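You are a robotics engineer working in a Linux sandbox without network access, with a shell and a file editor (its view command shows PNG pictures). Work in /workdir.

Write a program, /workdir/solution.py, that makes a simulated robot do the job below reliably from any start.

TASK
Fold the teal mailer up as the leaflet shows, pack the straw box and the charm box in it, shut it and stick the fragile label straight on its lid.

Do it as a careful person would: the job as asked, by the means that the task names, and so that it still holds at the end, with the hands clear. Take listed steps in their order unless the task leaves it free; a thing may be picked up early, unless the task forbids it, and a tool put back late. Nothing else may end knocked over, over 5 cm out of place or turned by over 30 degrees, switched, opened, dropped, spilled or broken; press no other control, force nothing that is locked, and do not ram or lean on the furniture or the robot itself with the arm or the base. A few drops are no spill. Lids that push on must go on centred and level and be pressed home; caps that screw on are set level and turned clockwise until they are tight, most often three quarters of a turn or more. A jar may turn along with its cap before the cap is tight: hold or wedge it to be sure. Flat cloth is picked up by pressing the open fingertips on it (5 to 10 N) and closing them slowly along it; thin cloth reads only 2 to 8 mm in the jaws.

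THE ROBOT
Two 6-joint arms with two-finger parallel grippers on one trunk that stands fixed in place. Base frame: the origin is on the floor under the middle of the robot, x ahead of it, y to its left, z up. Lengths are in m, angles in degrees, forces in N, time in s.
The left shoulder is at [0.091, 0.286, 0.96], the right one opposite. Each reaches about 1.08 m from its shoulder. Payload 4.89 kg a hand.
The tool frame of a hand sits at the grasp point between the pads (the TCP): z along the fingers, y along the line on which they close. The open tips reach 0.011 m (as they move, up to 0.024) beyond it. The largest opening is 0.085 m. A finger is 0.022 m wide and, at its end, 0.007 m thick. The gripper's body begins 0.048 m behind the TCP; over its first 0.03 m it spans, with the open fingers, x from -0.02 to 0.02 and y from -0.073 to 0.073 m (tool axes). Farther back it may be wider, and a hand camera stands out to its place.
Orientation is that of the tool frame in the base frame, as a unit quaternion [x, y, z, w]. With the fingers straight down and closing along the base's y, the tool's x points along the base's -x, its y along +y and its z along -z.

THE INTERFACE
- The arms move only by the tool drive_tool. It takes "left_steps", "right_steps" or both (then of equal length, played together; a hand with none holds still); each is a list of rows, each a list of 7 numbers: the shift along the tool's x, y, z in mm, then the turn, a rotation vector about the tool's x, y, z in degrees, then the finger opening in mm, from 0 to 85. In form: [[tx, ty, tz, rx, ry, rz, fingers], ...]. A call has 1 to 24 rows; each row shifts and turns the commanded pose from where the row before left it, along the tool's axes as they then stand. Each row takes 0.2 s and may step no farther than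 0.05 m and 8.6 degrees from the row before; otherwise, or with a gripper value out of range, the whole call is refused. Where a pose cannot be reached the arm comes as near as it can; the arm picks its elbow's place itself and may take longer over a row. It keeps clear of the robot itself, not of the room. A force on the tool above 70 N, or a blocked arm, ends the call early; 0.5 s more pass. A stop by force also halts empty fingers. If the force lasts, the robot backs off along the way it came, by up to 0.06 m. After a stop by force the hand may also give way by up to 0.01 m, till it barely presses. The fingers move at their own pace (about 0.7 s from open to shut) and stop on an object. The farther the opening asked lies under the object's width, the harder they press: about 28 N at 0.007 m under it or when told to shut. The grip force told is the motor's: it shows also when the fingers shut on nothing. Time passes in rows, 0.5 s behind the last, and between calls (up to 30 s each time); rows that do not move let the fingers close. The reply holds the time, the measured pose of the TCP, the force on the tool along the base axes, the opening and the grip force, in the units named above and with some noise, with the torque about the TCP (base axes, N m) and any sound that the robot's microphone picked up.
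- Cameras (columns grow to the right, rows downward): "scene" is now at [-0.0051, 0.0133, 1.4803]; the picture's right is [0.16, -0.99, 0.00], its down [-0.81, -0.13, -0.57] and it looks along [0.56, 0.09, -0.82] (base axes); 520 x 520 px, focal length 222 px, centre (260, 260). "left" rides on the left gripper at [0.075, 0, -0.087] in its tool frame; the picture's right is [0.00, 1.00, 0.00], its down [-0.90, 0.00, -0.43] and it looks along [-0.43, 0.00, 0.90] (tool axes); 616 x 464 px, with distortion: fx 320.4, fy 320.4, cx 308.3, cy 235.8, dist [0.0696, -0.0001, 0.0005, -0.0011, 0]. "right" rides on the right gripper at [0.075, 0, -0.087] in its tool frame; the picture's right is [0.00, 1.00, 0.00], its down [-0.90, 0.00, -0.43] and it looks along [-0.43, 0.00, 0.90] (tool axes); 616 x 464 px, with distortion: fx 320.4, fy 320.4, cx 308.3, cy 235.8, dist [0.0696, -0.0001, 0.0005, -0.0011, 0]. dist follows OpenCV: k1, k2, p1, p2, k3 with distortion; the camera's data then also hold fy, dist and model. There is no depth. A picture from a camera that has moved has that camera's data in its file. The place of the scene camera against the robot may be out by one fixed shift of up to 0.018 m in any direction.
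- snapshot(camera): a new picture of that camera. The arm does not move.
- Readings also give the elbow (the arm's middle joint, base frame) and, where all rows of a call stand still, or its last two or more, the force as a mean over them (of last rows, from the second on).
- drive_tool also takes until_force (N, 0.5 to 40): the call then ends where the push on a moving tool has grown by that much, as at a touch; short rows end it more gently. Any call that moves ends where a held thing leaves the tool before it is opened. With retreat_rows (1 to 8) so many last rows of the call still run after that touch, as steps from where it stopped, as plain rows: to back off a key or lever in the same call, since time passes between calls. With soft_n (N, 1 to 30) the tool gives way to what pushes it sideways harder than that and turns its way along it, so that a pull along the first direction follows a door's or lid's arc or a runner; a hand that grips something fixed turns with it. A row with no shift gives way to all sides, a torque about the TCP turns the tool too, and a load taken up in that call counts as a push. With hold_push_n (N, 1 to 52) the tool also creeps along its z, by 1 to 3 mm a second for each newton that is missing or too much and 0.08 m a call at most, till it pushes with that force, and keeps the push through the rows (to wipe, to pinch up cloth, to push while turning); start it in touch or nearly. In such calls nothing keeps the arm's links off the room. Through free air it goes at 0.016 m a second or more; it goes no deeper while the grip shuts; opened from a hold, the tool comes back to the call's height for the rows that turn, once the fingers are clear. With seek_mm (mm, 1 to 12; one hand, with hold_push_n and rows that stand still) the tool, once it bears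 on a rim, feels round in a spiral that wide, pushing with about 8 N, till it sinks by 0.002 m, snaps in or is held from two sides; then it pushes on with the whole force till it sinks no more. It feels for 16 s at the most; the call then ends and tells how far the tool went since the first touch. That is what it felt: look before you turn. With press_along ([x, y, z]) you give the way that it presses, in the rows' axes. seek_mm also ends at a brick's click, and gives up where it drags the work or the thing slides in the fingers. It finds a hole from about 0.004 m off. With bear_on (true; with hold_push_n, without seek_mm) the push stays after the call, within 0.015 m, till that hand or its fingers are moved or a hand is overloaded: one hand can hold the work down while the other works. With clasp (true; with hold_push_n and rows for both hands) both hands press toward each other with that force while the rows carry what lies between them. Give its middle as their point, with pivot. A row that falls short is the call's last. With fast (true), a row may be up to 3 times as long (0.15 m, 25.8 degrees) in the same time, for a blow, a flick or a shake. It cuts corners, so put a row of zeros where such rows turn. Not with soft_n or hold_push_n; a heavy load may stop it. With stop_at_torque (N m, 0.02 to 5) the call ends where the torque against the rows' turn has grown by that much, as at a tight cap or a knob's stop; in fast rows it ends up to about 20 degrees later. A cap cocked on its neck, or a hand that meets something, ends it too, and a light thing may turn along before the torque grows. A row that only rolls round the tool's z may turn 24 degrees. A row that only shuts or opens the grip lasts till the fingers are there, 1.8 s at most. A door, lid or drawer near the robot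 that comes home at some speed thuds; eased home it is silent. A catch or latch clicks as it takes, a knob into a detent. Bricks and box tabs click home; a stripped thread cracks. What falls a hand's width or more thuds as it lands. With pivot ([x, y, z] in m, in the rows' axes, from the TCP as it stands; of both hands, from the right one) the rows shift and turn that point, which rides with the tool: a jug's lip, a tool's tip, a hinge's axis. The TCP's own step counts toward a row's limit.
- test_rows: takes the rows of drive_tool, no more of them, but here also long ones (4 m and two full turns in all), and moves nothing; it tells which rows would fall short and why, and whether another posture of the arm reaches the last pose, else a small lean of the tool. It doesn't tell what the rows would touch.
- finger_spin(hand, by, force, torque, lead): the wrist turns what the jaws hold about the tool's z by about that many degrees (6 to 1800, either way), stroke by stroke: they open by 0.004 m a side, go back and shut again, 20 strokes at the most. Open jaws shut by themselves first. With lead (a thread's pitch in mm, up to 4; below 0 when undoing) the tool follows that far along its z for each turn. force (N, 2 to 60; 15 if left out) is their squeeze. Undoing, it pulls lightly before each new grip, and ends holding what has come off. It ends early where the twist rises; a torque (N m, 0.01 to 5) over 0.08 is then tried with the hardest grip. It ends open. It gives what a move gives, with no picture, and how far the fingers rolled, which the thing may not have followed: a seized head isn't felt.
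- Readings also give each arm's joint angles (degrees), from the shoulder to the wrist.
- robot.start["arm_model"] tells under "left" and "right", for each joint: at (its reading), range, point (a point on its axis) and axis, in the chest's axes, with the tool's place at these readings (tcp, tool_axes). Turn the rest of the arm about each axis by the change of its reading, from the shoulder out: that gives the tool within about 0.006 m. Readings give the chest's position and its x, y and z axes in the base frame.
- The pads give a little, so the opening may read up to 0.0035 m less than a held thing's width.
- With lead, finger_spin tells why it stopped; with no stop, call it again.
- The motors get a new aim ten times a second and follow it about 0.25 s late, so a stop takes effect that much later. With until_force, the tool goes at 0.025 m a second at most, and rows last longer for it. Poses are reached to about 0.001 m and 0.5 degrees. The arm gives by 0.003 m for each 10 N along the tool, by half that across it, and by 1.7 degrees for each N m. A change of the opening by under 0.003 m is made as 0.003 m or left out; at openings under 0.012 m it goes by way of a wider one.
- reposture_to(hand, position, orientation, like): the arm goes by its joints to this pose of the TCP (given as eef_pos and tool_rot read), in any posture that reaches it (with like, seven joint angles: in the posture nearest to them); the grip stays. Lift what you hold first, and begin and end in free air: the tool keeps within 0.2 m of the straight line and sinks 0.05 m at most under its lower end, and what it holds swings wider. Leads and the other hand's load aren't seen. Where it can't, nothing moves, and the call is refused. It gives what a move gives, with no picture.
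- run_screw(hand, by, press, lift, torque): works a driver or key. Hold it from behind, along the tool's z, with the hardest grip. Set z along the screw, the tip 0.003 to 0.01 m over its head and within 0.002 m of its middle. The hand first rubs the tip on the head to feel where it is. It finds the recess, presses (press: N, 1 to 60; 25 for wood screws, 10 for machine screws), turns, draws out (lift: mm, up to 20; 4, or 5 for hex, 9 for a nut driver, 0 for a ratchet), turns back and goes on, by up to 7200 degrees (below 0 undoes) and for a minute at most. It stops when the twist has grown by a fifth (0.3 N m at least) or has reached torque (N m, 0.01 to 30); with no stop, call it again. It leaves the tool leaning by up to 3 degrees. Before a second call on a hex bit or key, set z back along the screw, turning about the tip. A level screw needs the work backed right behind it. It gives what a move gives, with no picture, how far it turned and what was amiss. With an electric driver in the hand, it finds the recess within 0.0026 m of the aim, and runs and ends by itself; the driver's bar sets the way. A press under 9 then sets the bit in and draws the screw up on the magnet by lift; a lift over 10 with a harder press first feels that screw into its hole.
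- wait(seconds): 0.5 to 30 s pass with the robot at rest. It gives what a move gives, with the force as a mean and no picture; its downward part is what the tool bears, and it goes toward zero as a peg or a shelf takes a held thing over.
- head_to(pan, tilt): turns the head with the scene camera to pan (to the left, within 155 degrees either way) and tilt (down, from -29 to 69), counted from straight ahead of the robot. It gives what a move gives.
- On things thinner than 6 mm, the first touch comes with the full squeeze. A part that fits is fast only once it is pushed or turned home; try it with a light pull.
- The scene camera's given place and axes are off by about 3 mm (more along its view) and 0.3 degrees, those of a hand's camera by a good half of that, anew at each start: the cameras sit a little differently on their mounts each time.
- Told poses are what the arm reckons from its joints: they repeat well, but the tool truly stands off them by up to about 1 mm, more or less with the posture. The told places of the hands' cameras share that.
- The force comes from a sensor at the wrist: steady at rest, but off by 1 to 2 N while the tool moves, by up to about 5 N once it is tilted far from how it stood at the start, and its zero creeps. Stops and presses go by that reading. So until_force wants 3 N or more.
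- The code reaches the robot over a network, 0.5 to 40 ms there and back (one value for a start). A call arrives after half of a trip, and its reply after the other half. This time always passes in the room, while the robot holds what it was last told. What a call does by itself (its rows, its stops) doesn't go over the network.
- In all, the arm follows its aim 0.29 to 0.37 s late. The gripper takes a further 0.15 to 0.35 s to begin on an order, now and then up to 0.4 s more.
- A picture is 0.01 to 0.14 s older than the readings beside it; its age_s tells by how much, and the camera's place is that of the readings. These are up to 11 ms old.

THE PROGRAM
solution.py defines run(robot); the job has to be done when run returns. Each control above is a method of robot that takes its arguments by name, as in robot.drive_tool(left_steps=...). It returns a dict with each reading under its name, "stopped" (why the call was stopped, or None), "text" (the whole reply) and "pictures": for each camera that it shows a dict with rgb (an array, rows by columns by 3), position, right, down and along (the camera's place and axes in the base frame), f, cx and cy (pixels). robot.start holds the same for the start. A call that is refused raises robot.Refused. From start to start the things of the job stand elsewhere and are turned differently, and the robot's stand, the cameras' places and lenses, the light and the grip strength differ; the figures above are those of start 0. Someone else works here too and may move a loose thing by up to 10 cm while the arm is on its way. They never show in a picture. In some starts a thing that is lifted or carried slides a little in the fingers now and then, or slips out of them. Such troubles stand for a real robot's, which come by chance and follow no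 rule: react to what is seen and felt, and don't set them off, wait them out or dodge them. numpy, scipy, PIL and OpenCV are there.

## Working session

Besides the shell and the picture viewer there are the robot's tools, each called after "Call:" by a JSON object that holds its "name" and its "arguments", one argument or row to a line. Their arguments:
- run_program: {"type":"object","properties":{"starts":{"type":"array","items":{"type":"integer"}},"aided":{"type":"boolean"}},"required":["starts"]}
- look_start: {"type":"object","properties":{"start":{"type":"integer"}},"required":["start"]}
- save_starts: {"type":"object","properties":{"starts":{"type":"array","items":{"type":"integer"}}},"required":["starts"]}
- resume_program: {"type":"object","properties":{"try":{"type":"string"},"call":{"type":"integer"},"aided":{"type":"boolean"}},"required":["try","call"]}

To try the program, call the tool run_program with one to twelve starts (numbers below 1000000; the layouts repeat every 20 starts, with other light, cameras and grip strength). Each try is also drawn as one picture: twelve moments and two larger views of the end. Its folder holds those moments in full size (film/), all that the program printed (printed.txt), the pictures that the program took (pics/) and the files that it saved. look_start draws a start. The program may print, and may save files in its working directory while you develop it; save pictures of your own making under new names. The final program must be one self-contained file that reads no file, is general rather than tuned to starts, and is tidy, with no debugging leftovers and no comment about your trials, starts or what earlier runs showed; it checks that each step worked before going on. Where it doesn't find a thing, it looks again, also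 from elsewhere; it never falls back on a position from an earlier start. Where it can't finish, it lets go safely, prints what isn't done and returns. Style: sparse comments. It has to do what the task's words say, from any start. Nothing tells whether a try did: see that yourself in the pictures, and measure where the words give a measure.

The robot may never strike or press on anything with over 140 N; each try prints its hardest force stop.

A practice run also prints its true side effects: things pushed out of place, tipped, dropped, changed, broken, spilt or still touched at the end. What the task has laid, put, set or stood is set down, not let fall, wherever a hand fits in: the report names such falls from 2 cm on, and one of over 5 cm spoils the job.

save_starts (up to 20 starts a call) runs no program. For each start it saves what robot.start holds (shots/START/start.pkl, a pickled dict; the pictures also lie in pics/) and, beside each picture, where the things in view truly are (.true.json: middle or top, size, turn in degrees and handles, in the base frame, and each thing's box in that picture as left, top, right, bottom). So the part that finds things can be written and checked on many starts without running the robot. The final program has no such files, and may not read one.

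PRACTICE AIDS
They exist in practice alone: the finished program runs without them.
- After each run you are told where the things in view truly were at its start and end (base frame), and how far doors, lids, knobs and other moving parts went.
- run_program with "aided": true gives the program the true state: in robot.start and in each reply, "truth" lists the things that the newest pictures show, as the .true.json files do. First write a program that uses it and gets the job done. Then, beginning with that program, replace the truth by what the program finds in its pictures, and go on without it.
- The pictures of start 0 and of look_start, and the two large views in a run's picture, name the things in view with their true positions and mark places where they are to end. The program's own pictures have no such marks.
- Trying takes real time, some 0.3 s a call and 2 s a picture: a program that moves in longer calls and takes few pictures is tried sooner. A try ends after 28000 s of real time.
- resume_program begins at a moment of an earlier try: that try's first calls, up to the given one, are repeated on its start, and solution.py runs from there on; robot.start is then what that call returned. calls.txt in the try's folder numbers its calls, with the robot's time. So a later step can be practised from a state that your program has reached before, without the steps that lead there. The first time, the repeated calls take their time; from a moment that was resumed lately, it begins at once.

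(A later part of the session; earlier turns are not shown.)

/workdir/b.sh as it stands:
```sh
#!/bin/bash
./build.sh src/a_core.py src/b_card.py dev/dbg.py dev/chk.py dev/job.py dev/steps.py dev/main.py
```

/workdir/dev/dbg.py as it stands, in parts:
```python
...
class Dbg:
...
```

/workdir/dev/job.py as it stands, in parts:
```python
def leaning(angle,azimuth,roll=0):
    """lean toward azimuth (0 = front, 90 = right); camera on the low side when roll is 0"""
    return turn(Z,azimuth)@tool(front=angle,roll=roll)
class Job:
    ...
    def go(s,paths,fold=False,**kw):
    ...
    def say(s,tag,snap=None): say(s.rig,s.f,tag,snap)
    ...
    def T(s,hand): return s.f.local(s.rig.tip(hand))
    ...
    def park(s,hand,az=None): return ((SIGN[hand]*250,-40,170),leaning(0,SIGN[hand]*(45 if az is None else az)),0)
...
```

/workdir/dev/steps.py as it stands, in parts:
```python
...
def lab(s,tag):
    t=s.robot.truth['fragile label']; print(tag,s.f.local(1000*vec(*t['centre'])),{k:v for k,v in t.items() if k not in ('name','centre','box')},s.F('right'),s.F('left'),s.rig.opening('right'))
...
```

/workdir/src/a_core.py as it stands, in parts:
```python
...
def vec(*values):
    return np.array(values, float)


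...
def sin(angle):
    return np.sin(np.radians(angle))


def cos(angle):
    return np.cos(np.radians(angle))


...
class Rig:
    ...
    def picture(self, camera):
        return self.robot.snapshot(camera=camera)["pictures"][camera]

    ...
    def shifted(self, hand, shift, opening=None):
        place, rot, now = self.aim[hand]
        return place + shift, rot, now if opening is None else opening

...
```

```bash
cd /workdir; cat dev/steps.py; cat dev/main.py; cat dev/dbg.py; cat dev/chk.py
```

```text
def path(cr,angles,radii,leans,azs,offsets):
    def at(a,gap=0):
        r,l,az,o=(np.interp(a,angles,np.broadcast_to(v,len(angles))) for v in (radii,leans,azs,offsets))
        T=leaning(l,az)
        return (cr.behind(a,r,o,T,gap),T,0)
    return at
def arc(at,a0,a1,step=10): return [at(a) for a in np.linspace(a0,a1,int(np.ceil(abs(a1-a0)/step))+1)[1:]]
def moved(w,d): return (w[0]+d,*w[1:])
def now(s,name):
    t=s.robot.truth.get('teal mailer '+name); return t['now']
def wedge(cr,offset,angles,depths,leans,over=1.5):
    """finger leaning to the front with its face on the free edge"""
    def at(a,gap=0):
        d,l,o=(np.interp(a,angles,np.broadcast_to(v,len(angles))) for v in (depths,leans,offset))
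        T=leaning(l,0); r=cr.reach-d*sin(min(a+l,90))+11*cos(a+l)
        return (cr.behind(a,r,o,T)+cr.axes(a)[0]*(gap-over*(a<40)),T,0)
    return at
def back_pre(s,hand):
    g=SIGN[hand]; other=OTHER[hand]
    cr=Crease((0,66.5,1.5),-Y,198,104)
    H=leaning(30,-g*90)
    at=wedge(cr,g*30,[0,60],15,[30,15])
    s.go({other:((0,100,120),H,35),hand:moved(at(0,15),100*Z)})
    s.hold(other,(g*25,98),H,35,25,lean=-4*Y)
    s.go({hand:[moved(at(0,15),25*Z),at(0,15)]},step=25); s.go({hand:[at(0,5),at(0)]}); s.say('wedge')
    s.go({hand:arc(at,0,20,3)},True); s.say('20')
    s.go({hand:arc(at,20,62,7)},True); s.say('62'); s.rig.wait(4)
    s.go({hand:[*arc(at,62,22,10),at(18,25)]})
    s.go({hand:((g*60,-170,150),tool(),0)}); s.release(other,160); s.say('free')
def back_wall(s,hand):
    g=SIGN[hand]; other=OTHER[hand]
    cr=Crease((0,66.5,1.5),Y,253,93)
    H=leaning(44,-g*25)
    s.go({other:((-g*75,-46,160),H,20),hand:((g*180,200,160),leaning(30,g*70),0)})
    s.hold(other,(-g*75,-46),H,20,above=70); s.say('hold')
    at=path(cr,[17,50,100],[226,220,212],45,[g*62,g*90,g*90],[g*82,g*78,g*75])
    w=at(16,3)
    s.go({hand:[moved(w,g*70*X+70*Z),moved(w,g*45*X),w]},step=25); s.say('under')
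    s.go({hand:arc(at,16,132,7)},True); s.rig.wait(5); s.say('fold')
    s.go({hand:[*arc(at,132,66),moved(at(62),g*160*X),s.park(hand)]},True); s.release(other,130); s.say('free')
def front_wall(s,hand):
    g=SIGN[hand]; other=OTHER[hand]
    cr=Crease((0,-66.5,1.5),-Y,65.5,104)
    H=leaning(30,-g*90)
    at=wedge(cr,[g*28,g*28,g*40,g*62,g*62],[0,60,80,115,160],[15,15,16,18,14],[28,20,20,25,25])
    s.go({other:((0,0,130),H,0),hand:moved(at(0,15),140*Z)})
    s.hold(other,(g*10,28),H,0,28,lean=-5*Y)
    s.go({hand:[moved(at(0,15),25*Z),at(0,15)]},step=25); s.go({hand:[at(0,5),at(0)]}); s.say('wedge')
    s.go({hand:arc(at,0,30,5)},True); s.say('30')
    s.go({hand:arc(at,30,130)},True); s.say('fold'); s.go({hand:arc(at,130,163,4)},True); s.say('fold'); s.rig.wait(6); s.say('dwelt')
    s.go({hand:[*arc(at,163,85,20),moved(at(80),-15*Y),moved(at(80),-15*Y+100*Z)]}); s.say('free',hand+' scene')
    s.release(other,130)
def back_over(s,hand):
    g=SIGN[hand]; other=OTHER[hand]
    cr=Crease((0,66.5,1.5),Y,253,93)
    H=leaning(0,-g*90); V=leaning(0,g*180)
    def at(a,r,gap=0): return (cr.behind(a,r,0,V,gap),V,0)
    s.go({other:((-g*205,-10,150),H,70),hand:((g*60,-20,300),leaning(0,g*90),0)})
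    s.hold(other,(-g*205,0),H,70,28)
    w=at(58,238,3)
    s.go({hand:[((0,60,300),V,0),((0,w[0][1],300),V,0),w]}); s.say('behind')
    s.go({hand:[at(a,r) for a,r in zip(np.linspace(58,130,12),np.linspace(238,225,12))]},True); s.say('130')
    s.go({hand:[at(130,r) for r in np.linspace(232,52,12)[1:]]}); s.say('slid','scene')
    s.go({hand:[at(a,52) for a in np.linspace(130,163,9)[1:]]}); s.say('peak'); s.rig.wait(6); s.say('dwelt','scene')
    s.go({hand:[*(at(a,52) for a in (150,140,130)),at(128,140),at(125,232),*(at(a,232) for a in np.linspace(125,80,6)[1:]),at(78,232,10),at(78,300,10)]}); s.say('free')
    s.release(other,130)
def keyed(keys,step):
    """rows of parameters, filled in so that no parameter moves more than its step"""
    keys=np.array(keys,float); out=[keys[0]]
    for a,b in zip(keys,keys[1:]):
        out+=list(np.linspace(a,b,int(np.ceil((abs(b-a)/step).max()))+1)[1:])
    return out
def pinch_front(s,hand):
    g=SIGN[hand]; T=turn(X,2)@leaning(25,g*90); p=vec(g*45,-67.7,38)
    s.go({hand:[(p+110*Z,T,40),(p+45*Z,T,40),(p+10*Z,T,40),(p,T,40)]}); zero=s.F(hand)
    s.go({hand:(p,T,0)},True); s.rig.grip(hand,0); s.say('pinched')
    s.go({hand:[(p-2*Z,T,0),(p-4*Z,T,0)]},True); s.say('pressed')
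    s.held[hand]=(p,T,0)
def unpinch(s,hand):
    p,T,_=s.held.pop(hand)
    s.go({hand:(p,T,0)},True); s.rig.grip(hand,30); s.go({hand:[(p+20*Z,T,30),(p+110*Z,T,30),s.park(hand)]})
def ear(s,hand,end):
    g=SIGN[hand]
    cr=Crease(vec(g*104.8,end*66.5,1.5),g*X,63,70,-end*Y)
    def at(a,r,h,l,f,gap=0):
        T=tool(right=g*l,front=f); return (cr.behind(a,r,h,T,gap),T,0)
    if end<0: keys=[(-42,46,30,0,10),(0,46,30,0,10),(90,46,32,0,0),(163,50,30,0,0)]
    else: keys=[(-42,52,16,35,0),(0,52,15,35,0),(30,52,16,30,10),(90,48,26,15,15),(125,50,24,5,18),(168,52,14,0,20)]
    W=[at(*k) for k in keyed(keys,(10,9,9,7,7))]
    w=at(*keys[0],gap=6)
    if end<0: s.go({hand:[moved(w,110*Z),moved(w,15*Z),w]})
    else: s.go({hand:[((g*235,0,120),w[1],0),moved(w,g*65*X+70*Z),moved(w,g*20*X+20*Z),w]})
    s.say('beside')
    s.go({hand:W[:7]},True); s.say('ear 20')
    s.go({hand:W[7:]},True); s.rig.wait(5); s.say('ear peak')
    s.go({hand:[*W[-2:-7:-2],moved(W[-6],50*Z),moved(W[-6],100*Z-end*20*Y)]},True); s.say('ear free',hand)
def side_lift(s,hand,y,push=11,angle=55,back=30):
    g=SIGN[hand]; V=leaning(0,g*90)
    cr=Crease((g*177,0,1.5),g*X,66.5,61); dz=0
    def at(a,over): return (cr.base+y*Y+(cr.reach-over)*cr.axes(a)[0]+cr.out*11+(dz-1.5)*Z,V,0)
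    p=at(0,-7)[0]
    s.go({hand:[(q,V,0) for q in (p+60*Z,p+20*Z,p+4*Z)]}); zero=s.F(hand)
    s.go({hand:[(p+1*Z,V,0),(p-1*Z,V,0)]}); dz=np.clip(((s.F(hand)-zero)[2]-1)/2.5-1,-2.5,2)
    over=4
    s.go({hand:[at(0,o) for o in (-3,0,over/2,over)]},True)
    for k in range(4):
        got=(s.F(hand)-zero)@cr.out; s.say('got %.1f over %.1f'%(got,over))
        if got>push-1: break
        over+=min(4,(push-got)/1.8); s.go({hand:at(0,over)},True)
    s.go({hand:[at(a,over) for a in np.linspace(0,16,7)[1:]]},True); s.say('pry 16')
    s.go({hand:[at(a,over) for a in np.linspace(16,angle,8)[1:]]},True); s.rig.wait(3); s.say('pry %d'%angle,'scene')
    if np.linalg.norm(s.F(hand)-zero)<3: raise Failed('pry slipped')
    s.go({hand:[*(at(a,over) for a in np.linspace(angle,back,4)[1:]),at(back,-4),at(back-3,-14)]},True); s.say('let go')
    s.go({hand:[moved(at(back,-14),60*Z)]}); s.say('pried')
def inner_crease(g,outer,top):
    rot,shift=spread({'right outer':outer,'right top':top})['right top']; m=vec(g,1,1)
    return Crease(m*(rot@vec(180,0,0)+shift),m*rot[:,0],63.5,61,m*rot[:,2])
def side_roll(s,hand):
    g=SIGN[hand]; y=-5; clicks=s.rig.clicks
    def up(a,t,r,gap=0):
        T=tool(right=g*45); return (inner_crease(g,a,t/4).behind(t*3/4,r,y,T,gap),T,0)
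    def over(t1,t2,r,o=None):
        t=t1+t2; l=min(45,(180-t)/2); T=tool(right=g*l)
        u,n=vec(-sin(t),cos(t)),vec(cos(t),sin(t))
        P=vec(108.3,66.5)+6.7*vec(-sin(t1),cos(t1))+r*u+1.5*n
        across,back=vec(cos(l),-sin(l)),vec(sin(l),cos(l))
        if o is None: o=max(9.7,(109.8-P[0])/cos(l)) if t>=90 else 31
        P=P-min(0,*(c@n for c in (-3.8*across,-7.5*across+2*back)))*n
        c=P+o/2*across
        return (vec(g*c[0],y,c[1]),T,o)
    def run(*keys): s.go({hand:[over(*k) for k in keyed(keys,(6,6,4))[1:]]},True); s.say(str(keys[-1]))
    w=up(0,24,52,2)
    s.go({hand:[moved(w,g*45*X+80*Z),moved(w,g*35*X+5*Z),w]}); s.say('under')
    s.go({hand:[up(*k) for k in keyed([(0,24,52),(8,36,48),(45,42,42),(90,43,30)],(6,6,9))]},True); s.say('outer up')
    s.go({hand:[over(8,35,r,o) for r,o in zip(np.linspace(30,14,5)[1:],np.linspace(0,31,5)[1:])]},True); s.say('opened',hand)
    run((8,35,14),(50,40,14)); run((50,40,14),(90,40,14)); run((90,40,14),(72,48,30),(72,50,46)); run((72,50,46),(72,86,46))
    def jaws(o,z,l=0,extra=0): return (vec(g*(109.8+extra-o/2),y,z),tool(right=g*l),o)
    s.go({hand:[jaws(27,24,3),jaws(28.5,24,-4,2.6)]},True); s.say('upright')
    s.go({hand:[jaws(o,24+(28-o)*0.1,-4,2.6) for o in (25,22,19,16,13)]},True); s.say('13')
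    s.go({hand:jaws(9.7,25)[:2]+(0,)},True); s.rig.grip(hand,0); s.say('squeezed')
    T=tool(front=33); x=g*105.3
    s.rig.grip(hand,13); s.go({hand:((x,30,24),T,13)},True); s.say('leant')
    for z in (0,-4,-7):
        s.go({hand:[((x,30,h),T,13) for h in np.linspace(18,z,5)]},True); s.say('palm')
        s.rig.grip(hand,0); s.say('squeezed'); s.rig.grip(hand,10.2); s.say('eased'); print(s.rig.reply['stopped'],[l for l in s.rig.reply['text'].split('\n') if not l.startswith(('left','right','chest'))])
        if s.rig.clicks>=clicks+2: break
    s.go({hand:((x,30,20),T,16)},True); s.say('seated')
def pinch_side(s,hand):
    g=SIGN[hand]; p=vec(g*105,0,38); T=tool()
    s.go({hand:[(p+60*Z,T,25),(p,T,25)]},True); s.rig.grip(hand,0); s.go({hand:(p-4*Z,T,0)},True); s.say('pinched')
    s.held[hand]=(p,T,0)
def upright(s,hand):
    g=SIGN[hand]; V=tool(); x=g*40
    s.go({hand:[s.park(hand),((g*200,20,300),V,0),((x,155,300),V,0),((x,155,238),V,0)]})
    s.go({hand:[((x,100,238),V,0),((x,45,236),V,0)]},True,step=12); s.rig.wait(2); s.say('pushed')
    s.go({hand:[((x,100,238),V,0),((x,100,300),V,0),((g*200,20,300),V,0),s.park(hand)]},True); s.say('upright')
def lean_front(s,hand,angle):
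    g=SIGN[hand]; R=turn(X,90-angle); p=vec(g*45,-66.5,1.5)+R@vec(0,0,33)
    s.go({hand:(p-4*Z,R@leaning(25,g*90),0)},True); s.say('front %g'%angle)
def thing(s,name):
    t=s.robot.truth[name]; return Frame([1000*t['centre'][0],1000*t['centre'][1],740],wrap(t['yaw']+90,180)-90)
def pack(s,name,az,width,place):
    h='left'; f=thing(s,name); V=leaning(0,az); wide=min(85,width+25); rig=s.rig
    rig.move({h:[s.f.pose(*s.park(h)),f.pose((0,0,120),V,wide),f.pose((0,0,30),V,wide),f.pose((0,0,7),V,wide)]}); s.say('at '+name)
    rig.move({h:f.pose((0,0,7),V,width)[:2]+(width-8,)}); s.say('gripped %.1f'%rig.reply[h+'_gripper_force'])
    def held(fr,p): return fr.pose(p,V,width)[:2]+(width-8,)
    x,y=place
    ok=rig.move({h:[held(f,(0,0,30)),held(f,(0,0,110)),held(s.f,(-150,y-40,110)),held(s.f,(x,y-20,105)),held(s.f,(x,y-3,85))]},carrying=True); s.say('over %s'%ok,h)
    rig.move({h:[held(s.f,(x,y-3,35)),held(s.f,(x,y,18)),held(s.f,(x,y,10))]},carrying=True,step=20); s.say('down')
    rig.grip(h,width+7); s.say('released')
    s.go({h:[((x,y-2,35),V,width+7),((x,y-4,90),V,width+7),((x-10,y-30,110),V,width+7)]}); s.say('up',h)
    print(s.f.local(thing(s,name).origin),thing(s,name).yaw-s.f.yaw)
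def nudge(s):
    h='left'; V=tool()
    s.go({h:[((-8,-45,110),V,0),((-8,-45,80),V,0)]}); s.go({h:[((-8,-45,80),V,45),((-8,-45,30),V,45),((-8,-45,8),V,45)]}); s.go({h:((-8,-3,8),V,45)},step=8)
    s.go({h:[((-8,-12,8),V,45),((-8,-20,100),V,45)]}); s.say('nudged',h); print(s.f.local(thing(s,'straw box').origin),thing(s,'straw box').yaw-s.f.yaw)
def pinch_tuck(s,hand,x=40,z=222,y=66.5):
    g=SIGN[hand]; T=leaning(25,g*90); p=vec(g*x,y,z); a=T[:,2]
    s.go({hand:[((g*230,20,260),T,50),(p-a*90+30*Z,T,50),(p-a*45,T,50)]}); s.go({hand:(p,T,50)},step=20); s.say('round tuck')
    s.rig.grip(hand,0); s.say('pinched')
    s.go({hand:[(p-2*Z,T,0),(p-4*Z,T,0)]},True); s.say('pressed')
    s.held[hand]=(p,T,0)
def unpinch_tuck(s,hand):
    p,T,_=s.held.pop(hand); g=SIGN[hand]; a=T[:,2]
    s.go({hand:(p,T,0)},True); s.rig.grip(hand,30); s.go({hand:[(p-a*45,T,30),(p-a*90,T,30),((g*230,20,260),T,30)]})
def wing(s,hand):
    g=SIGN[hand]
    cr=Crease(vec(g*97.3,66.5,140),g*X,56.7,50,-Y)
    def at(a,r,h,l,f,gap=0):
        T=tool(right=g*l,front=f); return (cr.behind(a,r,h,T,gap),T,0)
    keys=[(-10,44,0,35,0),(40,44,0,35,0),(90,44,0,35,0),(130,46,0,35,5),(168,48,0,35,10)]
    W=[at(*k) for k in keyed(keys,(10,9,9,7,7))]
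    w=at(*keys[0],gap=6)
    s.go({hand:[((g*250,30,190),w[1],0),moved(w,g*80*X+40*Z),moved(w,g*30*X+10*Z),w]}); s.say('behind')
    s.go({hand:W[:6]},True); s.say('wing 40')
    s.go({hand:W[6:11]},True); s.say('wing 90')
    s.go({hand:W[11:]},True); s.say('wing peak'); s.rig.wait(6); s.say('wing dwelt','scene')
    s.go({hand:[*W[-2:-10:-2],moved(W[-10],g*30*X+10*Z),((g*250,0,190),w[1],0)]},True); s.say('wing free')
HINGE=vec(0,66.5,196.2)
def kink(s,hand):
    p,T,_=s.held.pop(hand); g=SIGN[hand]
    def at(t,o=0,down=5,out=0):
        R=turn(X,t); return (HINGE+R@(p-HINGE-out*T[:,2])-down*Z,R@T,o)
    s.go({hand:[at(t) for t in np.linspace(0,55,9)[1:]]},True); s.say('kinked'); s.rig.wait(3)
    s.go({hand:[at(t,0,d) for t,d in ((47,5),(39,4),(30,0))]},True); s.rig.grip(hand,30)
    s.go({hand:[at(28,30,0,45),at(28,30,0,60)]},True); s.say('kink free')
def buckle(s,hand,t0):
    T=tool()
    def at(t,gap=0):
        r=np.interp(t,[70,90],[58.8,56])
        z=58.8*cos(t) if t<90 else 45*cos(t)
        return (HINGE+vec(0,-r*sin(t) if t<90 else -11-45*sin(t),z+1.5+gap),T,0)
    s.go({hand:[(vec(SIGN[hand]*50,0,290),T,0),at(t0,25),at(t0,3)]}); s.say('over tuck')
    s.go({hand:arc(at,t0,60,5)},True); s.say('60')
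    s.go({hand:arc(at,60,90,6)},True); s.say('90')
    s.go({hand:arc(at,90,118,6)},True); s.say('118','scene'); s.rig.wait(5)
    s.go({hand:[*arc(at,118,60,15),at(60,30)]},True); s.say('buckled','scene')
def buckle(s,hand):
    T=tool()
    def at(l,t,gap=0):
        C=vec(0,66.5-129.7*sin(l),66.5+129.7*cos(l)); t=l+t
        return (C+(vec(0,-58.8*sin(t),58.8*cos(t)+1.5*sin(t)+gap) if t<90 else vec(0,-11-47*sin(t),47*cos(t)+1.5+gap)),T,0)
    s.go({hand:[(vec(SIGN[hand]*150,20,290),T,0),at(0,0,25),at(0,0,3)]}); s.say('over tuck')
    s.go({hand:[at(0,0,0),at(0,0,-3)]},True); s.say('on tuck')
    s.go({hand:[at(2,1,-3),at(4,2,-3),at(5,5,-3)]},True); s.say('dragged')
    s.go({hand:[at(l,t,-2) for l,t in ((4,12),(3,18),(2,24),(1,30))]},True); s.say('30')
    s.go({hand:[at(0,t) for t in np.linspace(30,118,13)[1:]]},True); s.say('118'); s.rig.wait(5)
    s.go({hand:[*(at(0,t) for t in (100,80,60)),at(0,60,30)]},True); s.say('buckled')
def stop(s,hand):
    g=SIGN[hand]; T=tool(right=g*45); p=vec(g*88,68+11+1,22)
    s.go({hand:[((g*250,60,150),T,0),(p+vec(g*50,12,30),T,0),(p+12*Y,T,0),(p,T,0)]}); s.say('stop')
    s.held[hand]=(p,T,0)
def shut(s,hand):
    g=SIGN[hand]; x=-g*70; o=50
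    def die(l,t,f,up=0):
        a,c=vec(0,sin(f),-cos(f)),vec(0,cos(f),sin(f))
        K=vec(x,66.5-129.7*sin(l),66.5+129.7*cos(l))+1.5/cos(t/2)*vec(0,cos(l+t/2),sin(l+t/2))
        rear,front=np.tan(np.radians([l-f,180-l-t+f])); d=o/(rear+front)
        return (K+d*a+(d*rear-o/2)*c+up*Z,turn(X,f)@leaning(0,g*90),o)
    def press(l,f,r=45):
        c=vec(0,cos(f),sin(f)); R=vec(x,66.5,66.5)+(129.7-r)*vec(0,-sin(l),cos(l))+1.5*vec(0,cos(l),sin(l))
        return (R-o/2*c,turn(X,f)@leaning(0,g*90),o)
    w=die(0,91,0)
    s.go({hand:[moved(w,65*Z+2*Y),moved(w,35*Z+2*Y)]}); s.go({hand:[moved(w,15*Z+2*Y),moved(w,2*Y),moved(die(0,102,0),1*Y)]},True); s.say('die')
    def run(*keys): s.go({hand:[die(*k) for k in keyed(keys,(4,4,4))[1:]]},True); s.say(str(keys[-1]))
    run((0,102,0),(30,100,0)); run((30,100,0),(55,110,20)); run((55,110,20),(62,112,25)); run((62,112,25),(69,112,25)); s.say('in','scene '+hand)
    s.go({hand:[press(l,f) for l,f in ((69,20),(70,12),(72,5),(76,0))]},True); s.say('76')
    s.go({hand:[press(l,0) for l in (80,84,88,90)]},True); s.say('90')
    s.go({hand:[press(l,0) for l in (92,94)]},True); s.say('94'); s.rig.wait(8); s.say('dwelt')
    s.go({hand:[press(l,0) for l in (90,85,80,70,55)]},True); s.say('released'); s.rig.wait(5); s.say('later','scene '+hand)
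def unstop(s,hand):
    p,T,_=s.held.pop(hand); g=SIGN[hand]
    s.go({hand:[(p+12*Y,T,0),(p+vec(g*50,12,30),T,0),((g*250,60,150),T,0),s.park(hand)]},True)
def label_frame(s):
    t=s.robot.truth['fragile label']; return Frame([1000*t['centre'][0],1000*t['centre'][1],740],t['yaw'])
def lab(s,tag):
    t=s.robot.truth['fragile label']; print(tag,s.f.local(1000*vec(*t['centre'])),{k:v for k,v in t.items() if k not in ('name','centre','box')},s.F('right'),s.F('left'),s.rig.opening('right'))
def peel(s):
    h='right'; f=label_frame(s); rig=s.rig; T=leaning(60,0,90); a=T[:,2]; p=vec(0,-31,75.5)
    rig.move({h:[f.pose((0,-70,170),leaning(20,0,90),30),f.pose(p-50*a+10*Z,T,30),f.pose(p-25*a,T,30)]}); rig.move({h:f.pose(p,T,30)},step=10); s.say('at label',h); lab(s,'before')
    rig.move({h:[f.pose(p,T,o) for o in (22,15,8,0)]}); rig.grip(h,0); rig.picture(h); lab(s,'pinched')
    for q in ((0,-5,10),(0,-15,25),(0,-30,45),(0,-50,70)):
        rig.move({h:f.pose(p+q,T,0)},step=6,carrying=True); rig.picture(h); lab(s,str(q))
def peel(s):
    h='right'; f=label_frame(s); rig=s.rig
    def at(d,t,o=0,out=0):
        T=leaning(90-t,0,90); return f.pose(vec(0,-22+d,75.3)-(9+d+out)*T[:,2],T,o)
    rig.move({h:[f.pose((0,-70,170),leaning(20,0,90),30),at(0,30,30,50),at(0,30,30,25)]}); rig.move({h:at(0,30,30)},step=10); lab(s,'before')
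    rig.move({h:[at(0,30,o) for o in (22,15,8,0)]}); rig.grip(h,0); rig.picture(h); lab(s,'pinched')
    for d,t,out in ((0,55,0),(0,80,0),(2,80,2),(6,80,2),(12,80,2),(22,80,2),(35,80,2),(50,80,2),(66,80,2),(66,80,20)):
        rig.move({h:at(d,t,0,out)},step=3,twist=5,carrying=True); rig.picture(h); lab(s,str((d,t)))
        if abs(1000*s.robot.truth['label feeder']['centre'][2]-777)>6: return False
    return True
def peel(s):
    h='right'; f=label_frame(s); rig=s.rig
    def at(t,o=0,out=0,d=(0,0,0)):
        T=leaning(90-t,0,90); return f.pose(vec(0,-15,76.3)+d-(18+out)*T[:,2],T,o)
    rig.move({h:[f.pose((0,-70,170),leaning(20,0,90),42),at(25,42,50),at(25,42,25)]}); rig.move({h:at(25,42)},step=10); lab(s,'before')
    for o in (30,20,12,0): rig.move({h:at(25,o)}); lab(s,'o%d'%o)
    rig.grip(h,0); rig.picture(h); lab(s,'pinched'); rig.wait(3)
    def free(): return np.linalg.norm(vec(*s.robot.truth['fragile label']['centre'])-s.robot.truth['label feeder']['centre']-rel)>0.005
    rel=vec(*s.robot.truth['fragile label']['centre'])-s.robot.truth['label feeder']['centre']
    for d in ((0,0,2),(0,0,4),(0,0,6),(0,0,8),(0,0,1),(0,-2,0),(0,-4,0),(0,-6,0),(0,-10,0)):
        rig.move({h:at(25,0,0,d)},step=2,carrying=True); rig.wait(2); rig.picture(h); lab(s,str(d)); print('   feeder',s.robot.truth['label feeder']['centre'])
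        if free(): break
    else: return False
    rig.move({h:at(25,0,0,(0,-30,60))},step=8,carrying=True); rig.picture(h); lab(s,'up')
    return True
def peel(s,top=60):
    h='right'; f=label_frame(s); rig=s.rig; robot=s.robot
    def show(tag,c=h):
        rig.picture(c); t=robot.truth['fragile label']
        print(tag,f.local(1000*vec(*t['centre'])),t['yaw'],t['tilt'],t['foot_top_z'],'feeder',f.local(1000*vec(*robot.truth['label feeder']['centre'])),rig.force(h)@f.axes,round(rig.opening(h),1))
    def at(t,o=0,out=0,d=(0,0,0)):
        T=leaning(90-t,90,-90); return f.pose(vec(15,-36,75.5)+d-(14+out)*T[:,2],T,o)
    rig.move({h:[f.pose((80,-60,200),leaning(20,90,-90),42),at(30,46,70,(0,-15,10)),at(30,46,35)]}); rig.move({h:at(30,46)},step=10); show('at')
    for o in (25,12,0): rig.move({h:at(30,o)})
    show('pinched')
    for t in (30,45,60):
        rig.move({h:[at(t,0,-0.5)]},carrying=True); rig.move({h:at(t,0,0,(0,0,3))},step=2,carrying=True); show('lift at %d'%t)
        if abs(robot.truth['fragile label']['tilt'])>2: break
    rig.move({h:at(t,0,0,(0,0,25))},step=4,carrying=True); show('25')
    rig.move({h:[at(t,0,0,(0,0,70)),at(30,0,0,(0,-10,90))]},step=10,carrying=True); show('up')
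def run(robot):
    robot=Dbg(robot); robot.truth['teal mailer']=dict(centre=[0.527,0.023,0.741],yaw=-92,tilt=0); j=Job(robot); rig=j.rig
    j.rig.aim['left']=j.rig.shifted('left',0*Z,0)
    peel(j)
    T=leaning(60,90,-90)
    rig.move({'right':j.f.pose((47,-36,140),T,0),'left':j.f.pose((-70,0,190),leaning(25,-90,0),60)},carrying=True); j.say('over','left right scene'); lab(j,'over')


import json
np.set_printoptions(suppress=True,linewidth=200,precision=1)
class Dbg:
    def __init__(s,robot):
        s.r=robot; s.start=robot.start; s.truth={}; s.seen=[]; s.n=0; s.Refused=robot.Refused; s.note(robot.start)
    def note(s,rep):
        tr=rep.get('truth')
        if tr:
            s.seen=tr
            for t in tr: s.truth[t['name']]=t
        for l in rep.get('text','').split('\n'):
            if l and not l.startswith(('taken','clock','left_','right_','chest','head','left joints','right joints','stops so far','hardest press')) and 'changed by as much' not in l: print('   >>',s.n,l[:200])
        if rep.get('stopped') and 'changed by as much' not in rep['stopped']: print('   STOP',s.n,rep['stopped'][:150])
        return rep
    def __getattr__(s,k):
        f=getattr(s.r,k)
        def g(**kw):
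            s.n+=1; rep=f(**kw)
            return s.note(rep) if k!='test_rows' else rep
        return g
    def frame(s):
        m=s.truth['teal mailer']; c=1000*np.array(m['centre']); yaw=m['yaw']
        flat={'front wall':(0,-66.5),'back wall':(0,66.5),'left outer wall':(-108.4,0),'right outer wall':(108.4,0)}
        A=[(0,0)];B=[c[:2]]
        for t in s.seen:
            k=t['name'][12:]
            if k in flat: A.append(flat[k]);B.append(1000*np.array(t['pivot'][:2]))
        A=np.array(A,float);B=np.array(B)
        sol=least_squares(lambda q:np.r_[(A@turn(Z,q[2])[:2,:2].T+q[:2]-B).ravel(),q[2]-yaw],[c[0],c[1],yaw]).x
        return Frame([sol[0],sol[1],740],sol[2])
    def ang(s):
        m=s.truth['teal mailer']
        return '%s %g t%g '%([round(v*1000) for v in m['centre']],m['yaw'],m['tilt'])+' '.join('%s=%.0f'%(''.join(w[0] for w in t['name'].split()[2:]),t['now']) for t in sorted(s.seen,key=lambda t:t['name']) if 'now' in t and abs(t['now'])>0.7)
def say(rig,f,tag,snap=None):
    for c in (snap or '').split(): rig.picture(c)
    print('#%d'%rig.robot.n,tag,'|',' '.join('%s%s F%s w%.0f'%(h[0],np.round(f.local(rig.tip(h))).astype(int),rig.force(h)@f.axes,rig.opening(h)) for h in HANDS),'|',rig.robot.ang() if rig.robot.truth else '')
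# dev-only clearance checker
def _armpts(hand,p,R):
    g=1 if hand=='left' else -1
    M=np.diag([1,g,1.]); p=M@p; a=M@R[:,2]
    w=p-a*242; b=np.array([60,420,960.]); d=w-b; r=np.hypot(d[0],d[1])
    if r<134: return None
    t=np.arctan2(d[1],d[0])+np.arcsin(133/r)
    u=np.array([np.cos(t),np.sin(t),0]); n=np.array([-np.sin(t),np.cos(t),0])
    k=np.cross(n,a); k/=np.linalg.norm(k)
    if k@u<0 and a[2]<0: k=-k
    w2=w-k*100; w1=w2+n*127; q=w1+n*6-b; D=np.hypot(q@u,q[2])
    if D>815: return None
    al=np.arctan2(q[2],q@u)+np.arccos((425**2+D*D-392**2)/(2*425*D))
    e=b+425*(u*np.cos(al)+np.array([0,0,np.sin(al)]))-n*6
    L=lambda A,B,r,m:[(*(M@(A+(B-A)*s)),r) for s in np.linspace(0,1,m)]
    return np.array(L(e,w1,45,9)+L(w1,w2,50,4)+L(w2,w,55,4)+L(w,w+a*100,46,4))
_HC={}
def _hand(o):
    o=int(round(o/5)*5)
    if o in _HC: return _HC[o]
    P=[];N=[]
    Ls=(24,30,36,42,48,54,60,66,72,78,84,90,96,102,112,122)
    prof=[np.interp(Ls,*p) for p in (([22,30,42,47,84,90,100],[7.5,11,20,26,62,62,40]),([30,45,95,100,105],[29,47,68,66,40]),([33,43,98,104],[54,75,75,40]))]
    for k,L in enumerate(Ls):
        y=np.interp(o,[0,40,85],[p[k] for p in prof]); x=np.interp(L,[36,42,60,72,100,122],[11,14,15,20,22,30])
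        inner=0 if L>np.interp(o,[0,85],[70,57]) else o/2
        for sx in (-1,1):
            for yy in np.linspace(inner,y,int((y-inner)/9)+2):
                for sy in (-1,1): P.append((sx*(x if yy<40 else 14),sy*yy,-L)); N.append('link%d'%L)
    for L in range(122,200,9):
        for a in range(0,360,15): P.append((38*cos(a),38*sin(a),-L)); N.append('body%d'%L)
    for y in (-16,-8,0,8,16):
        for x,L in ((66,117),(76,111),(87,105),(94,116),(100,128),(90,134),(79,140),(50,135)): P.append((x,y,-L)); N.append('cam')
        for x,L in ((-35,106),(-45,106),(-55,106),(-55,117),(-55,128),(-55,139),(-55,150)): P.append((x,y,-L)); N.append('plug')
    _HC[o]=np.array(P,float),N
    return _HC[o]
NAMES={'front wall':'front','back wall':'back','lid':'lid','tuck flap':'tuck'}
for _s in HANDS: NAMES.update({_s+' outer wall':_s+' outer',_s+' wall top':_s+' top',_s+' inner wall':_s+' inner',_s+' lid wing':_s+' wing',_s+' front ear':_s+' front ear',_s+' back ear':_s+' back ear'})
def true_angles(robot): return {v:robot.truth['teal mailer '+k]['now'] for k,v in NAMES.items() if 'teal mailer '+k in robot.truth}
_GRID={}
for _n,(_p,_c,_o,_l) in PANELS.items():
    _l=np.array(_l,'f4'); lo,hi=_l.min(0),_l.max(0)
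    G=[(x,y,0) for x in np.linspace(lo[0],hi[0],int((hi[0]-lo[0])/5)+2) for y in np.linspace(lo[1],hi[1],int((hi[1]-lo[1])/5)+2) if cv2.pointPolygonTest(_l,(float(x),float(y)),True)>-0.1]
    _GRID[_n]=np.array(G)
def clearance(f,angles,steps):
    from scipy.spatial import cKDTree
    S=spread(angles); names=[n for n in PANELS for _ in _GRID[n]]
    tree=cKDTree(f.world(np.vstack([_GRID[n]@S[n][0].T+S[n][1] for n in PANELS])))
    out={}
    for h,poses in steps.items():
        best=(99,)
        for i,(p,R,o) in enumerate(poses):
            P,N=_hand(o); W=p+R[:,2]*tip_length(o)+P@R.T; d,ix=tree.query(W); k=d.argmin()
            best=min(best,(round(d[k]-1.5),N[k],names[ix[k]],i)); k=W[:,2].argmin()
            if W[k,0]>f.origin[0]-130: best=min(best,(round(W[k,2]-740),N[k],'table',i))
            A=_armpts(h,p,R)
            if A is None: best=min(best,(-99,'reach','',i)); continue
            d,ix=tree.query(A[:,:3]); d=d-A[:,3]; k=d.argmin(); best=min(best,(round(d[k]),'arm%d'%k,names[ix[k]],i))
        out[h]=best+(len(poses),)
    return out
```

```bash
cd /workdir; ls runs | tail -5; ls runs/054*/pics; cat runs/054*/printed.txt | tail -20; cat build.sh last.sh v.sh; cat tools/mont.py; cat tools/geo.py; cat tools/ortho.py; cat tools/arm.py
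```

```text
050_start6
051_start10
052_start2
053_start2
054_start10
355_right.json
355_right.png
359_right.json
359_right.png
362_right.json
362_right.png
364_right.json
364_right.png
366_right.json
366_right.png
368_left.json
368_left.png
369_right.json
369_right.png
370_scene.json
370_scene.png
at [ 0.  0. 75.] -103.0 0 [0.814, 0.816] feeder [ 0.4 38.1 37. ] [-2.1  3.5  5.3] 45.6
pinched [-1.  -0.2 83. ] -103.0 1 [0.814, 0.831] feeder [ 0.4 38.1 37. ] [-2.3  3.4  5.3] 0.4
lift at 30 [-1.9 -0.4 84. ] -103.0 7 [0.814, 0.834] feeder [ 0.4 38.1 37. ] [-3.3  3.5  4.2] 0.4
25 [ 1.   0.2 95. ] -103.0 27 [0.815, 0.856] feeder [ 0.4 38.1 37. ] [-3.1  3.8  4.8] 0.4
up [  7.  -12.7 147. ] -101.0 40 [0.853, 0.921] feeder [ 0.4 38.1 37. ] [-2.7  4.1  4.5] 0.4
#18 over | l[-70  -1 190] F[-0.5  0.2 -0.1] w61 r[ 46 -37 141] F[-1.2  3.9  4.2] w0 | [527, 23, 741] -92 t0 bw=91 fw=90 liw=99 llw=97 low=90 lwt=80 l=91 rfe=90 riw=88 rlw=98 row=90 rwt=91 tf=88
over [ 26.1  -2.8 116. ] {'size': [0.09, 0.09, 0.0], 'yaw': -89.0, 'tilt': 40, 'foot_top_z': [0.822, 0.89]} [-1.2  3.9  4.2] [-0.5  0.2 -0.1] 0.4
#!/bin/bash
cd /workdir; cat "$@" > solution.py; python3 -m py_compile solution.py
#!/bin/bash
cd /workdir; d=$(ls -d runs/* | sort -V | tail -1); echo $d; cat $d/printed.txt
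#!/bin/bash
# v.sh [n] : montage of last n pictures of last run
d=$(ls -d runs/* | sort -V | tail -1); n=${1:-4}
CROP=${CROP:-150,150,370,316} python3 tools/mont.py view/a.png ${2:-2} ${3:-0.9} $(ls $d/pics/*.png | sort -V | tail -$n)
import sys,glob
from PIL import Image, ImageDraw
# usage: mont.py out cols scale files...   (hand pictures are turned upright when ROT=1)
import os
out,cols,sc=sys.argv[1],int(sys.argv[2]),float(sys.argv[3]); fs=sys.argv[4:]
ims=[]
for f in fs:
    m=Image.open(f).convert('RGB')
    if os.environ.get('ROT') and 'scene' not in f: m=m.rotate(180)
    if 'scene' in f and os.environ.get('CROP'): m=m.crop(tuple(map(int,os.environ['CROP'].split(',')))).resize((616,464),Image.BICUBIC)
    m=m.resize((int(m.width*sc),int(m.height*sc)),Image.BICUBIC)
    ImageDraw.Draw(m).text((3,3),os.path.basename(f),fill=(255,255,0)); ims.append(m)
w=max(m.width for m in ims); h=max(m.height for m in ims)
W=Image.new('RGB',(w*cols,h*((len(ims)+cols-1)//cols)))
for i,m in enumerate(ims): W.paste(m,((i%cols)*w,(i//cols)*h))
W.save(out)
import numpy as np, json, cv2
def cam(path):
    c=json.load(open(path))
    for k in ['position','right','down','along']: c[k]=np.array(c[k])
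    return c
def ray(c,u,v):
    K=np.array([[c['f'],0,c['cx']],[0,c.get('fy',c['f']),c['cy']],[0,0,1]])
    p=cv2.undistortPoints(np.array([[[u,v]]],float),K,np.array(c.get('dist',[0]*5),float))[0,0]
    return p[0]*c['right']+p[1]*c['down']+c['along']
def hit(c,u,v,z):
    d=ray(c,u,v); return c['position']+d*(z-c['position'][2])/d[2]
def proj(c,P):
    P=np.atleast_2d(P)-c['position']
    Q=np.stack([P@c['right'],P@c['down'],P@c['along']],1)
    K=np.array([[c['f'],0,c['cx']],[0,c.get('fy',c['f']),c['cy']],[0,0,1]])
    return cv2.projectPoints(Q,np.zeros(3),np.zeros(3),K,np.array(c.get('dist',[0]*5),float))[0][:,0]
import sys; sys.path.insert(0,'tools')
from geo import *
from PIL import Image
def ortho(f,o,ex,ey,xr,yr,res):
    c=cam(f.replace('.png','.json')); im=np.array(Image.open(f).convert('RGB'))
    xs=np.arange(xr[0],xr[1],res); ys=np.arange(yr[1],yr[0],-res)
    X,Y=np.meshgrid(xs,ys); P=o+X.reshape(-1,1)*ex+Y.reshape(-1,1)*ey
    Q=P-c['position']; z=Q@c['along']; a=Q@c['right']/z; b=Q@c['down']/z
    k1,k2,p1,p2,k3=c.get('dist',[0]*5); r2=a*a+b*b; g=1+k1*r2+k2*r2*r2
    u=(a*g+2*p1*a*b+p2*(r2+2*a*a))*c['f']+c['cx']; v=(b*g+p1*(r2+2*b*b)+2*p2*a*b)*c.get('fy',c['f'])+c['cy']
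    u[z<0]=-10
    return cv2.remap(im,u.reshape(X.shape).astype('f4'),v.reshape(X.shape).astype('f4'),cv2.INTER_CUBIC)
def grid(im,xr,yr,res,step=0.02):
    im=im.copy(); ov=im.copy()
    for x in np.arange(np.ceil(xr[0]/step)*step,xr[1],step):
        u=int(round((x-xr[0])/res)); cv2.line(ov,(u,0),(u,im.shape[0]),(255,255,0),1); cv2.putText(im,'%d'%round(x*1000),(u+1,10),0,0.35,(255,0,0),1)
    for y in np.arange(np.ceil(yr[0]/step)*step,yr[1],step):
        v=int(round((yr[1]-y)/res)); cv2.line(ov,(0,v),(im.shape[1],v),(255,255,0),1); cv2.putText(im,'%d'%round(y*1000),(0,v-1),0,0.35,(255,0,0),1)
    return cv2.addWeighted(im,0.8,ov,0.2,0)
"""offline arm model: joints(hand,pos,rot) -> points; gap(...)"""
import numpy as np
def points(hand,p,R):
    g=1 if hand=='left' else -1
    M=np.diag([1,g,1.]); p=M@p; a=M@R[:,2]; x=M@R[:,0]
    w=p-a*242; b=np.array([60,420,960.]); d=w-b; r=np.hypot(d[0],d[1])
    if r<134: return None
    t=np.arctan2(d[1],d[0])+np.arcsin(133/r)
    u=np.array([np.cos(t),np.sin(t),0]); n=np.array([-np.sin(t),np.cos(t),0])
    k=np.cross(n,a); s=np.linalg.norm(k); k/=s
    if k@u<0 and a[2]<0: k=-k
    w2=w-k*100; w1=w2+n*127; q=w1+n*6-b; D=np.hypot(q@u,q[2])
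    if D>815: return None
    al=np.arctan2(q[2],q@u)+np.arccos((425**2+D*D-392**2)/(2*425*D))
    e=b+425*(u*np.cos(al)+np.array([0,0,np.sin(al)]))
    P=dict(b=b,s=b-n*138,e0=e-n*138,e=e-n*6,w1=w1,w2=w2,w=w,fl=w+a*100,gr=p-a*48,cam=p-a*87+x*75,tip=p+a*15)
    P={k_:M@v for k_,v in P.items()}; P['D']=D; P['sing']=np.degrees(np.arcsin(s))
    return P
CAPS=[('b','s',75),('s','e0',58),('e0','e',60),('e','w1',45),('w1','w2',50),('w2','w',55),('w','fl',48),('fl','gr',45),('cam','cam',25),('gr','tip',15)]
def seg(a,b,c,d):
    t=np.linspace(0,1,15)[:,None]; return np.linalg.norm((a+(b-a)*t)[:,None]-(c+(d-c)*t)[None],axis=2).min()
def gap(A,B):
    return min((seg(A[a],A[b],B[c],B[d])-r-s,a+b,c+d) for a,b,r in CAPS for c,d,s in CAPS)
def selfgap(A):
    return min((seg(A[a],A[b],A[c],A[d])-r-s,a+b,c+d) for a,b,r in CAPS[:2] for c,d,s in CAPS[4:])
```

View /workdir/start0/pics/000_scene.png

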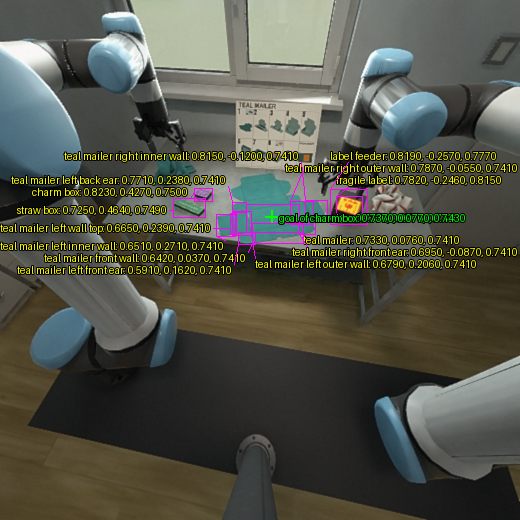

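```bash
cd /workdir; python3 tools/mont.py view/a.png 2 1 runs/054_start10/pics/368_left.png runs/054_start10/pics/369_right.png; tail -5 runs/054_start10/calls.txt; python3 - <<'E'
import json
for t in json.load(open('shots/10/pics/000_scene.true.json'))['things']:
    print({k:v for k,v in t.items() if k!='box'})
E
```

```text
300 564.1 s snapshot
301 566.5 s drive_tool
302 566.5 s snapshot
303 566.6 s snapshot
304 566.6 s snapshot
{'name': 'teal mailer', 'centre': [0.615, 0.034, 0.741], 'size': [0.216, 0.133, 0.003], 'yaw': -86.0, 'tilt': 0, 'foot_top_z': [0.74, 0.743]}
{'name': 'straw box', 'centre': [0.575, 0.396, 0.749], 'size': [0.15, 0.045, 0.018], 'yaw': -69.0, 'tilt': 0, 'foot_top_z': [0.74, 0.758]}
{'name': 'teal mailer inside', 'top': [0.619, 0.034, 0.743], 'size': [0.172, 0.106], 'yaw': -86.0}
{'name': 'charm box', 'centre': [0.681, 0.387, 0.75], 'size': [0.07, 0.05, 0.02], 'yaw': -96.0, 'tilt': 0, 'foot_top_z': [0.74, 0.76]}
{'name': 'fragile label', 'centre': [0.612, -0.296, 0.815], 'size': [0.09, 0.09, 0.0], 'yaw': -103.0, 'tilt': 0, 'foot_top_z': [0.814, 0.816]}
{'name': 'teal mailer right front ear', 'centre': [0.528, -0.108, 0.741], 'handles': [[0.534, -0.132, 0.741]], 'moves': 'turns', 'axis': [-1.0, -0.08, 0.0], 'pivot': [0.524, -0.078, 0.741], 'now': -0.0, 'shut_open': [90.0, 0.0]}
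{'name': 'teal mailer right wall top', 'centre': [0.629, -0.142, 0.741], 'moves': 'turns', 'axis': [-1.0, -0.08, 0.0], 'pivot': [0.628, -0.139, 0.741], 'now': 0.0, 'shut_open': [90.0, 0.0]}
{'name': 'teal mailer right outer wall', 'centre': [0.626, -0.107, 0.741], 'moves': 'turns', 'axis': [-1.0, -0.08, 0.0], 'pivot': [0.623, -0.074, 0.741], 'now': 0.0, 'shut_open': [90.0, 0.0]}
{'name': 'teal mailer right inner wall', 'centre': [0.631, -0.178, 0.741], 'handles': [[0.633, -0.202, 0.741]], 'moves': 'turns', 'axis': [-1.0, -0.08, 0.0], 'pivot': [0.629, -0.146, 0.741], 'now': 0.0, 'shut_open': [90.0, 0.0]}
{'name': 'label feeder', 'centre': [0.649, -0.305, 0.777], 'size': [0.12, 0.118, 0.075], 'yaw': -103.0, 'tilt': 0, 'foot_top_z': [0.74, 0.815]}
{'name': 'teal mailer front wall', 'centre': [0.517, 0.026, 0.741], 'moves': 'turns', 'axis': [-0.08, 1.0, 0.0], 'pivot': [0.549, 0.029, 0.741], 'now': 0.0, 'shut_open': [90.0, 0.0]}
{'name': 'teal mailer right back ear', 'centre': [0.723, -0.093, 0.741], 'handles': [[0.721, -0.118, 0.741]], 'moves': 'turns', 'axis': [-1.0, -0.08, 0.0], 'pivot': [0.723, -0.063, 0.741], 'now': 0.0, 'shut_open': [90.0, 0.0]}
{'name': 'teal mailer left front ear', 'centre': [0.507, 0.161, 0.741], 'handles': [[0.509, 0.186, 0.741]], 'moves': 'turns', 'axis': [1.0, 0.08, 0.0], 'pivot': [0.508, 0.131, 0.741], 'now': -0.0, 'shut_open': [90.0, 0.0]}
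{'name': 'teal mailer left inner wall', 'centre': [0.599, 0.246, 0.741], 'handles': [[0.597, 0.27, 0.741]], 'moves': 'turns', 'axis': [1.0, 0.08, 0.0], 'pivot': [0.601, 0.214, 0.741], 'now': 0.0, 'shut_open': [90.0, 0.0]}
{'name': 'teal mailer left wall top', 'centre': [0.602, 0.21, 0.741], 'moves': 'turns', 'axis': [1.0, 0.08, 0.0], 'pivot': [0.602, 0.207, 0.741], 'now': 0.0, 'shut_open': [90.0, 0.0]}
{'name': 'teal mailer left outer wall', 'centre': [0.604, 0.175, 0.741], 'moves': 'turns', 'axis': [1.0, 0.08, 0.0], 'pivot': [0.607, 0.142, 0.741], 'now': 0.0, 'shut_open': [90.0, 0.0]}
```

View /workdir/view/a.png

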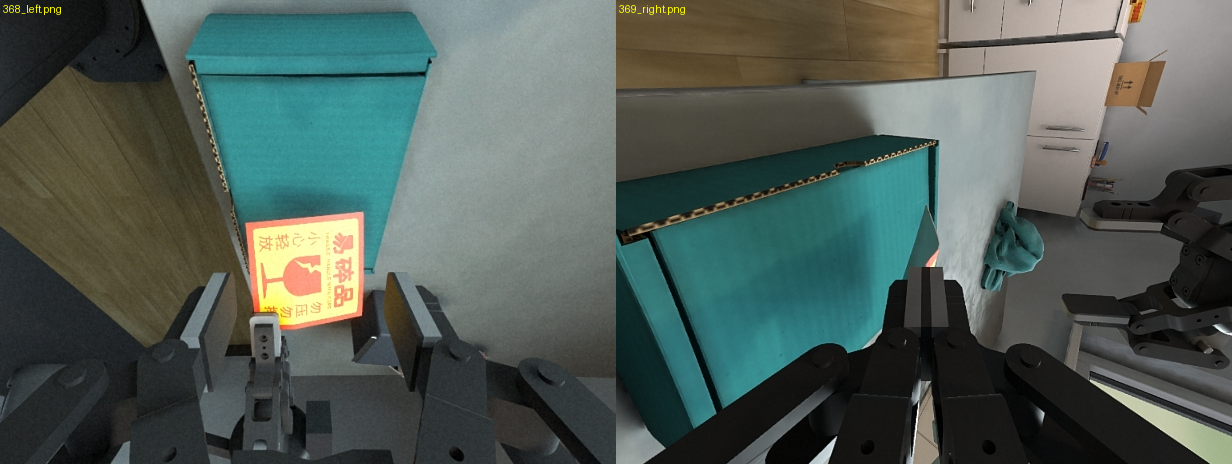

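```bash
cd /workdir; cat >> dev/steps.py <<'E'
def lay(s,cx=20,top=67):
    h='right'; T=leaning(60,90,-90); a=T[:,2]; rig=s.rig
    def at(t,o=0,out=0,dz=0): return (vec(cx-45+60*cos(t),-36,top+60*sin(t)+dz)-(14+out)*a,T,o)
    s.go({h:at(40,dz=12)},True,carrying=True); s.say('above','left'); lab(s,'above')
    for t in (40,30,20,10,0):
        s.go({h:at(t)},True,carrying=True,step=6); rig.picture('left'); lab(s,'t%d'%t)
    V=leaning(25,-90,0)
    s.go({'left':[((cx-15,0,top+40),V,0),((cx-15,0,top+8),V,0)]},True); s.go({'left':((cx-15,0,top+2),V,0)},True); s.say('pressed','left right'); lab(s,'pressed')
    s.go({h:at(0,10)},True); rig.picture(h); lab(s,'opened')
    s.go({h:[at(0,10,10),at(0,10,25),at(0,10,50)]},True); s.say('out','left right'); lab(s,'out')
    s.go({h:s.park(h),'left':((-70,0,190),V,0)},True); s.say('clear','left'); lab(s,'clear')
E
cat > dev/main.py <<'E'
def run(robot):
    robot=Dbg(robot); robot.truth['teal mailer']=dict(centre=[0.527,0.023,0.741],yaw=-92,tilt=0); j=Job(robot); rig=j.rig
    j.rig.aim['right']=j.rig.shifted('right',0*Z,0)
    lay(j)
E
./b.sh
```

```text
(no output)
```

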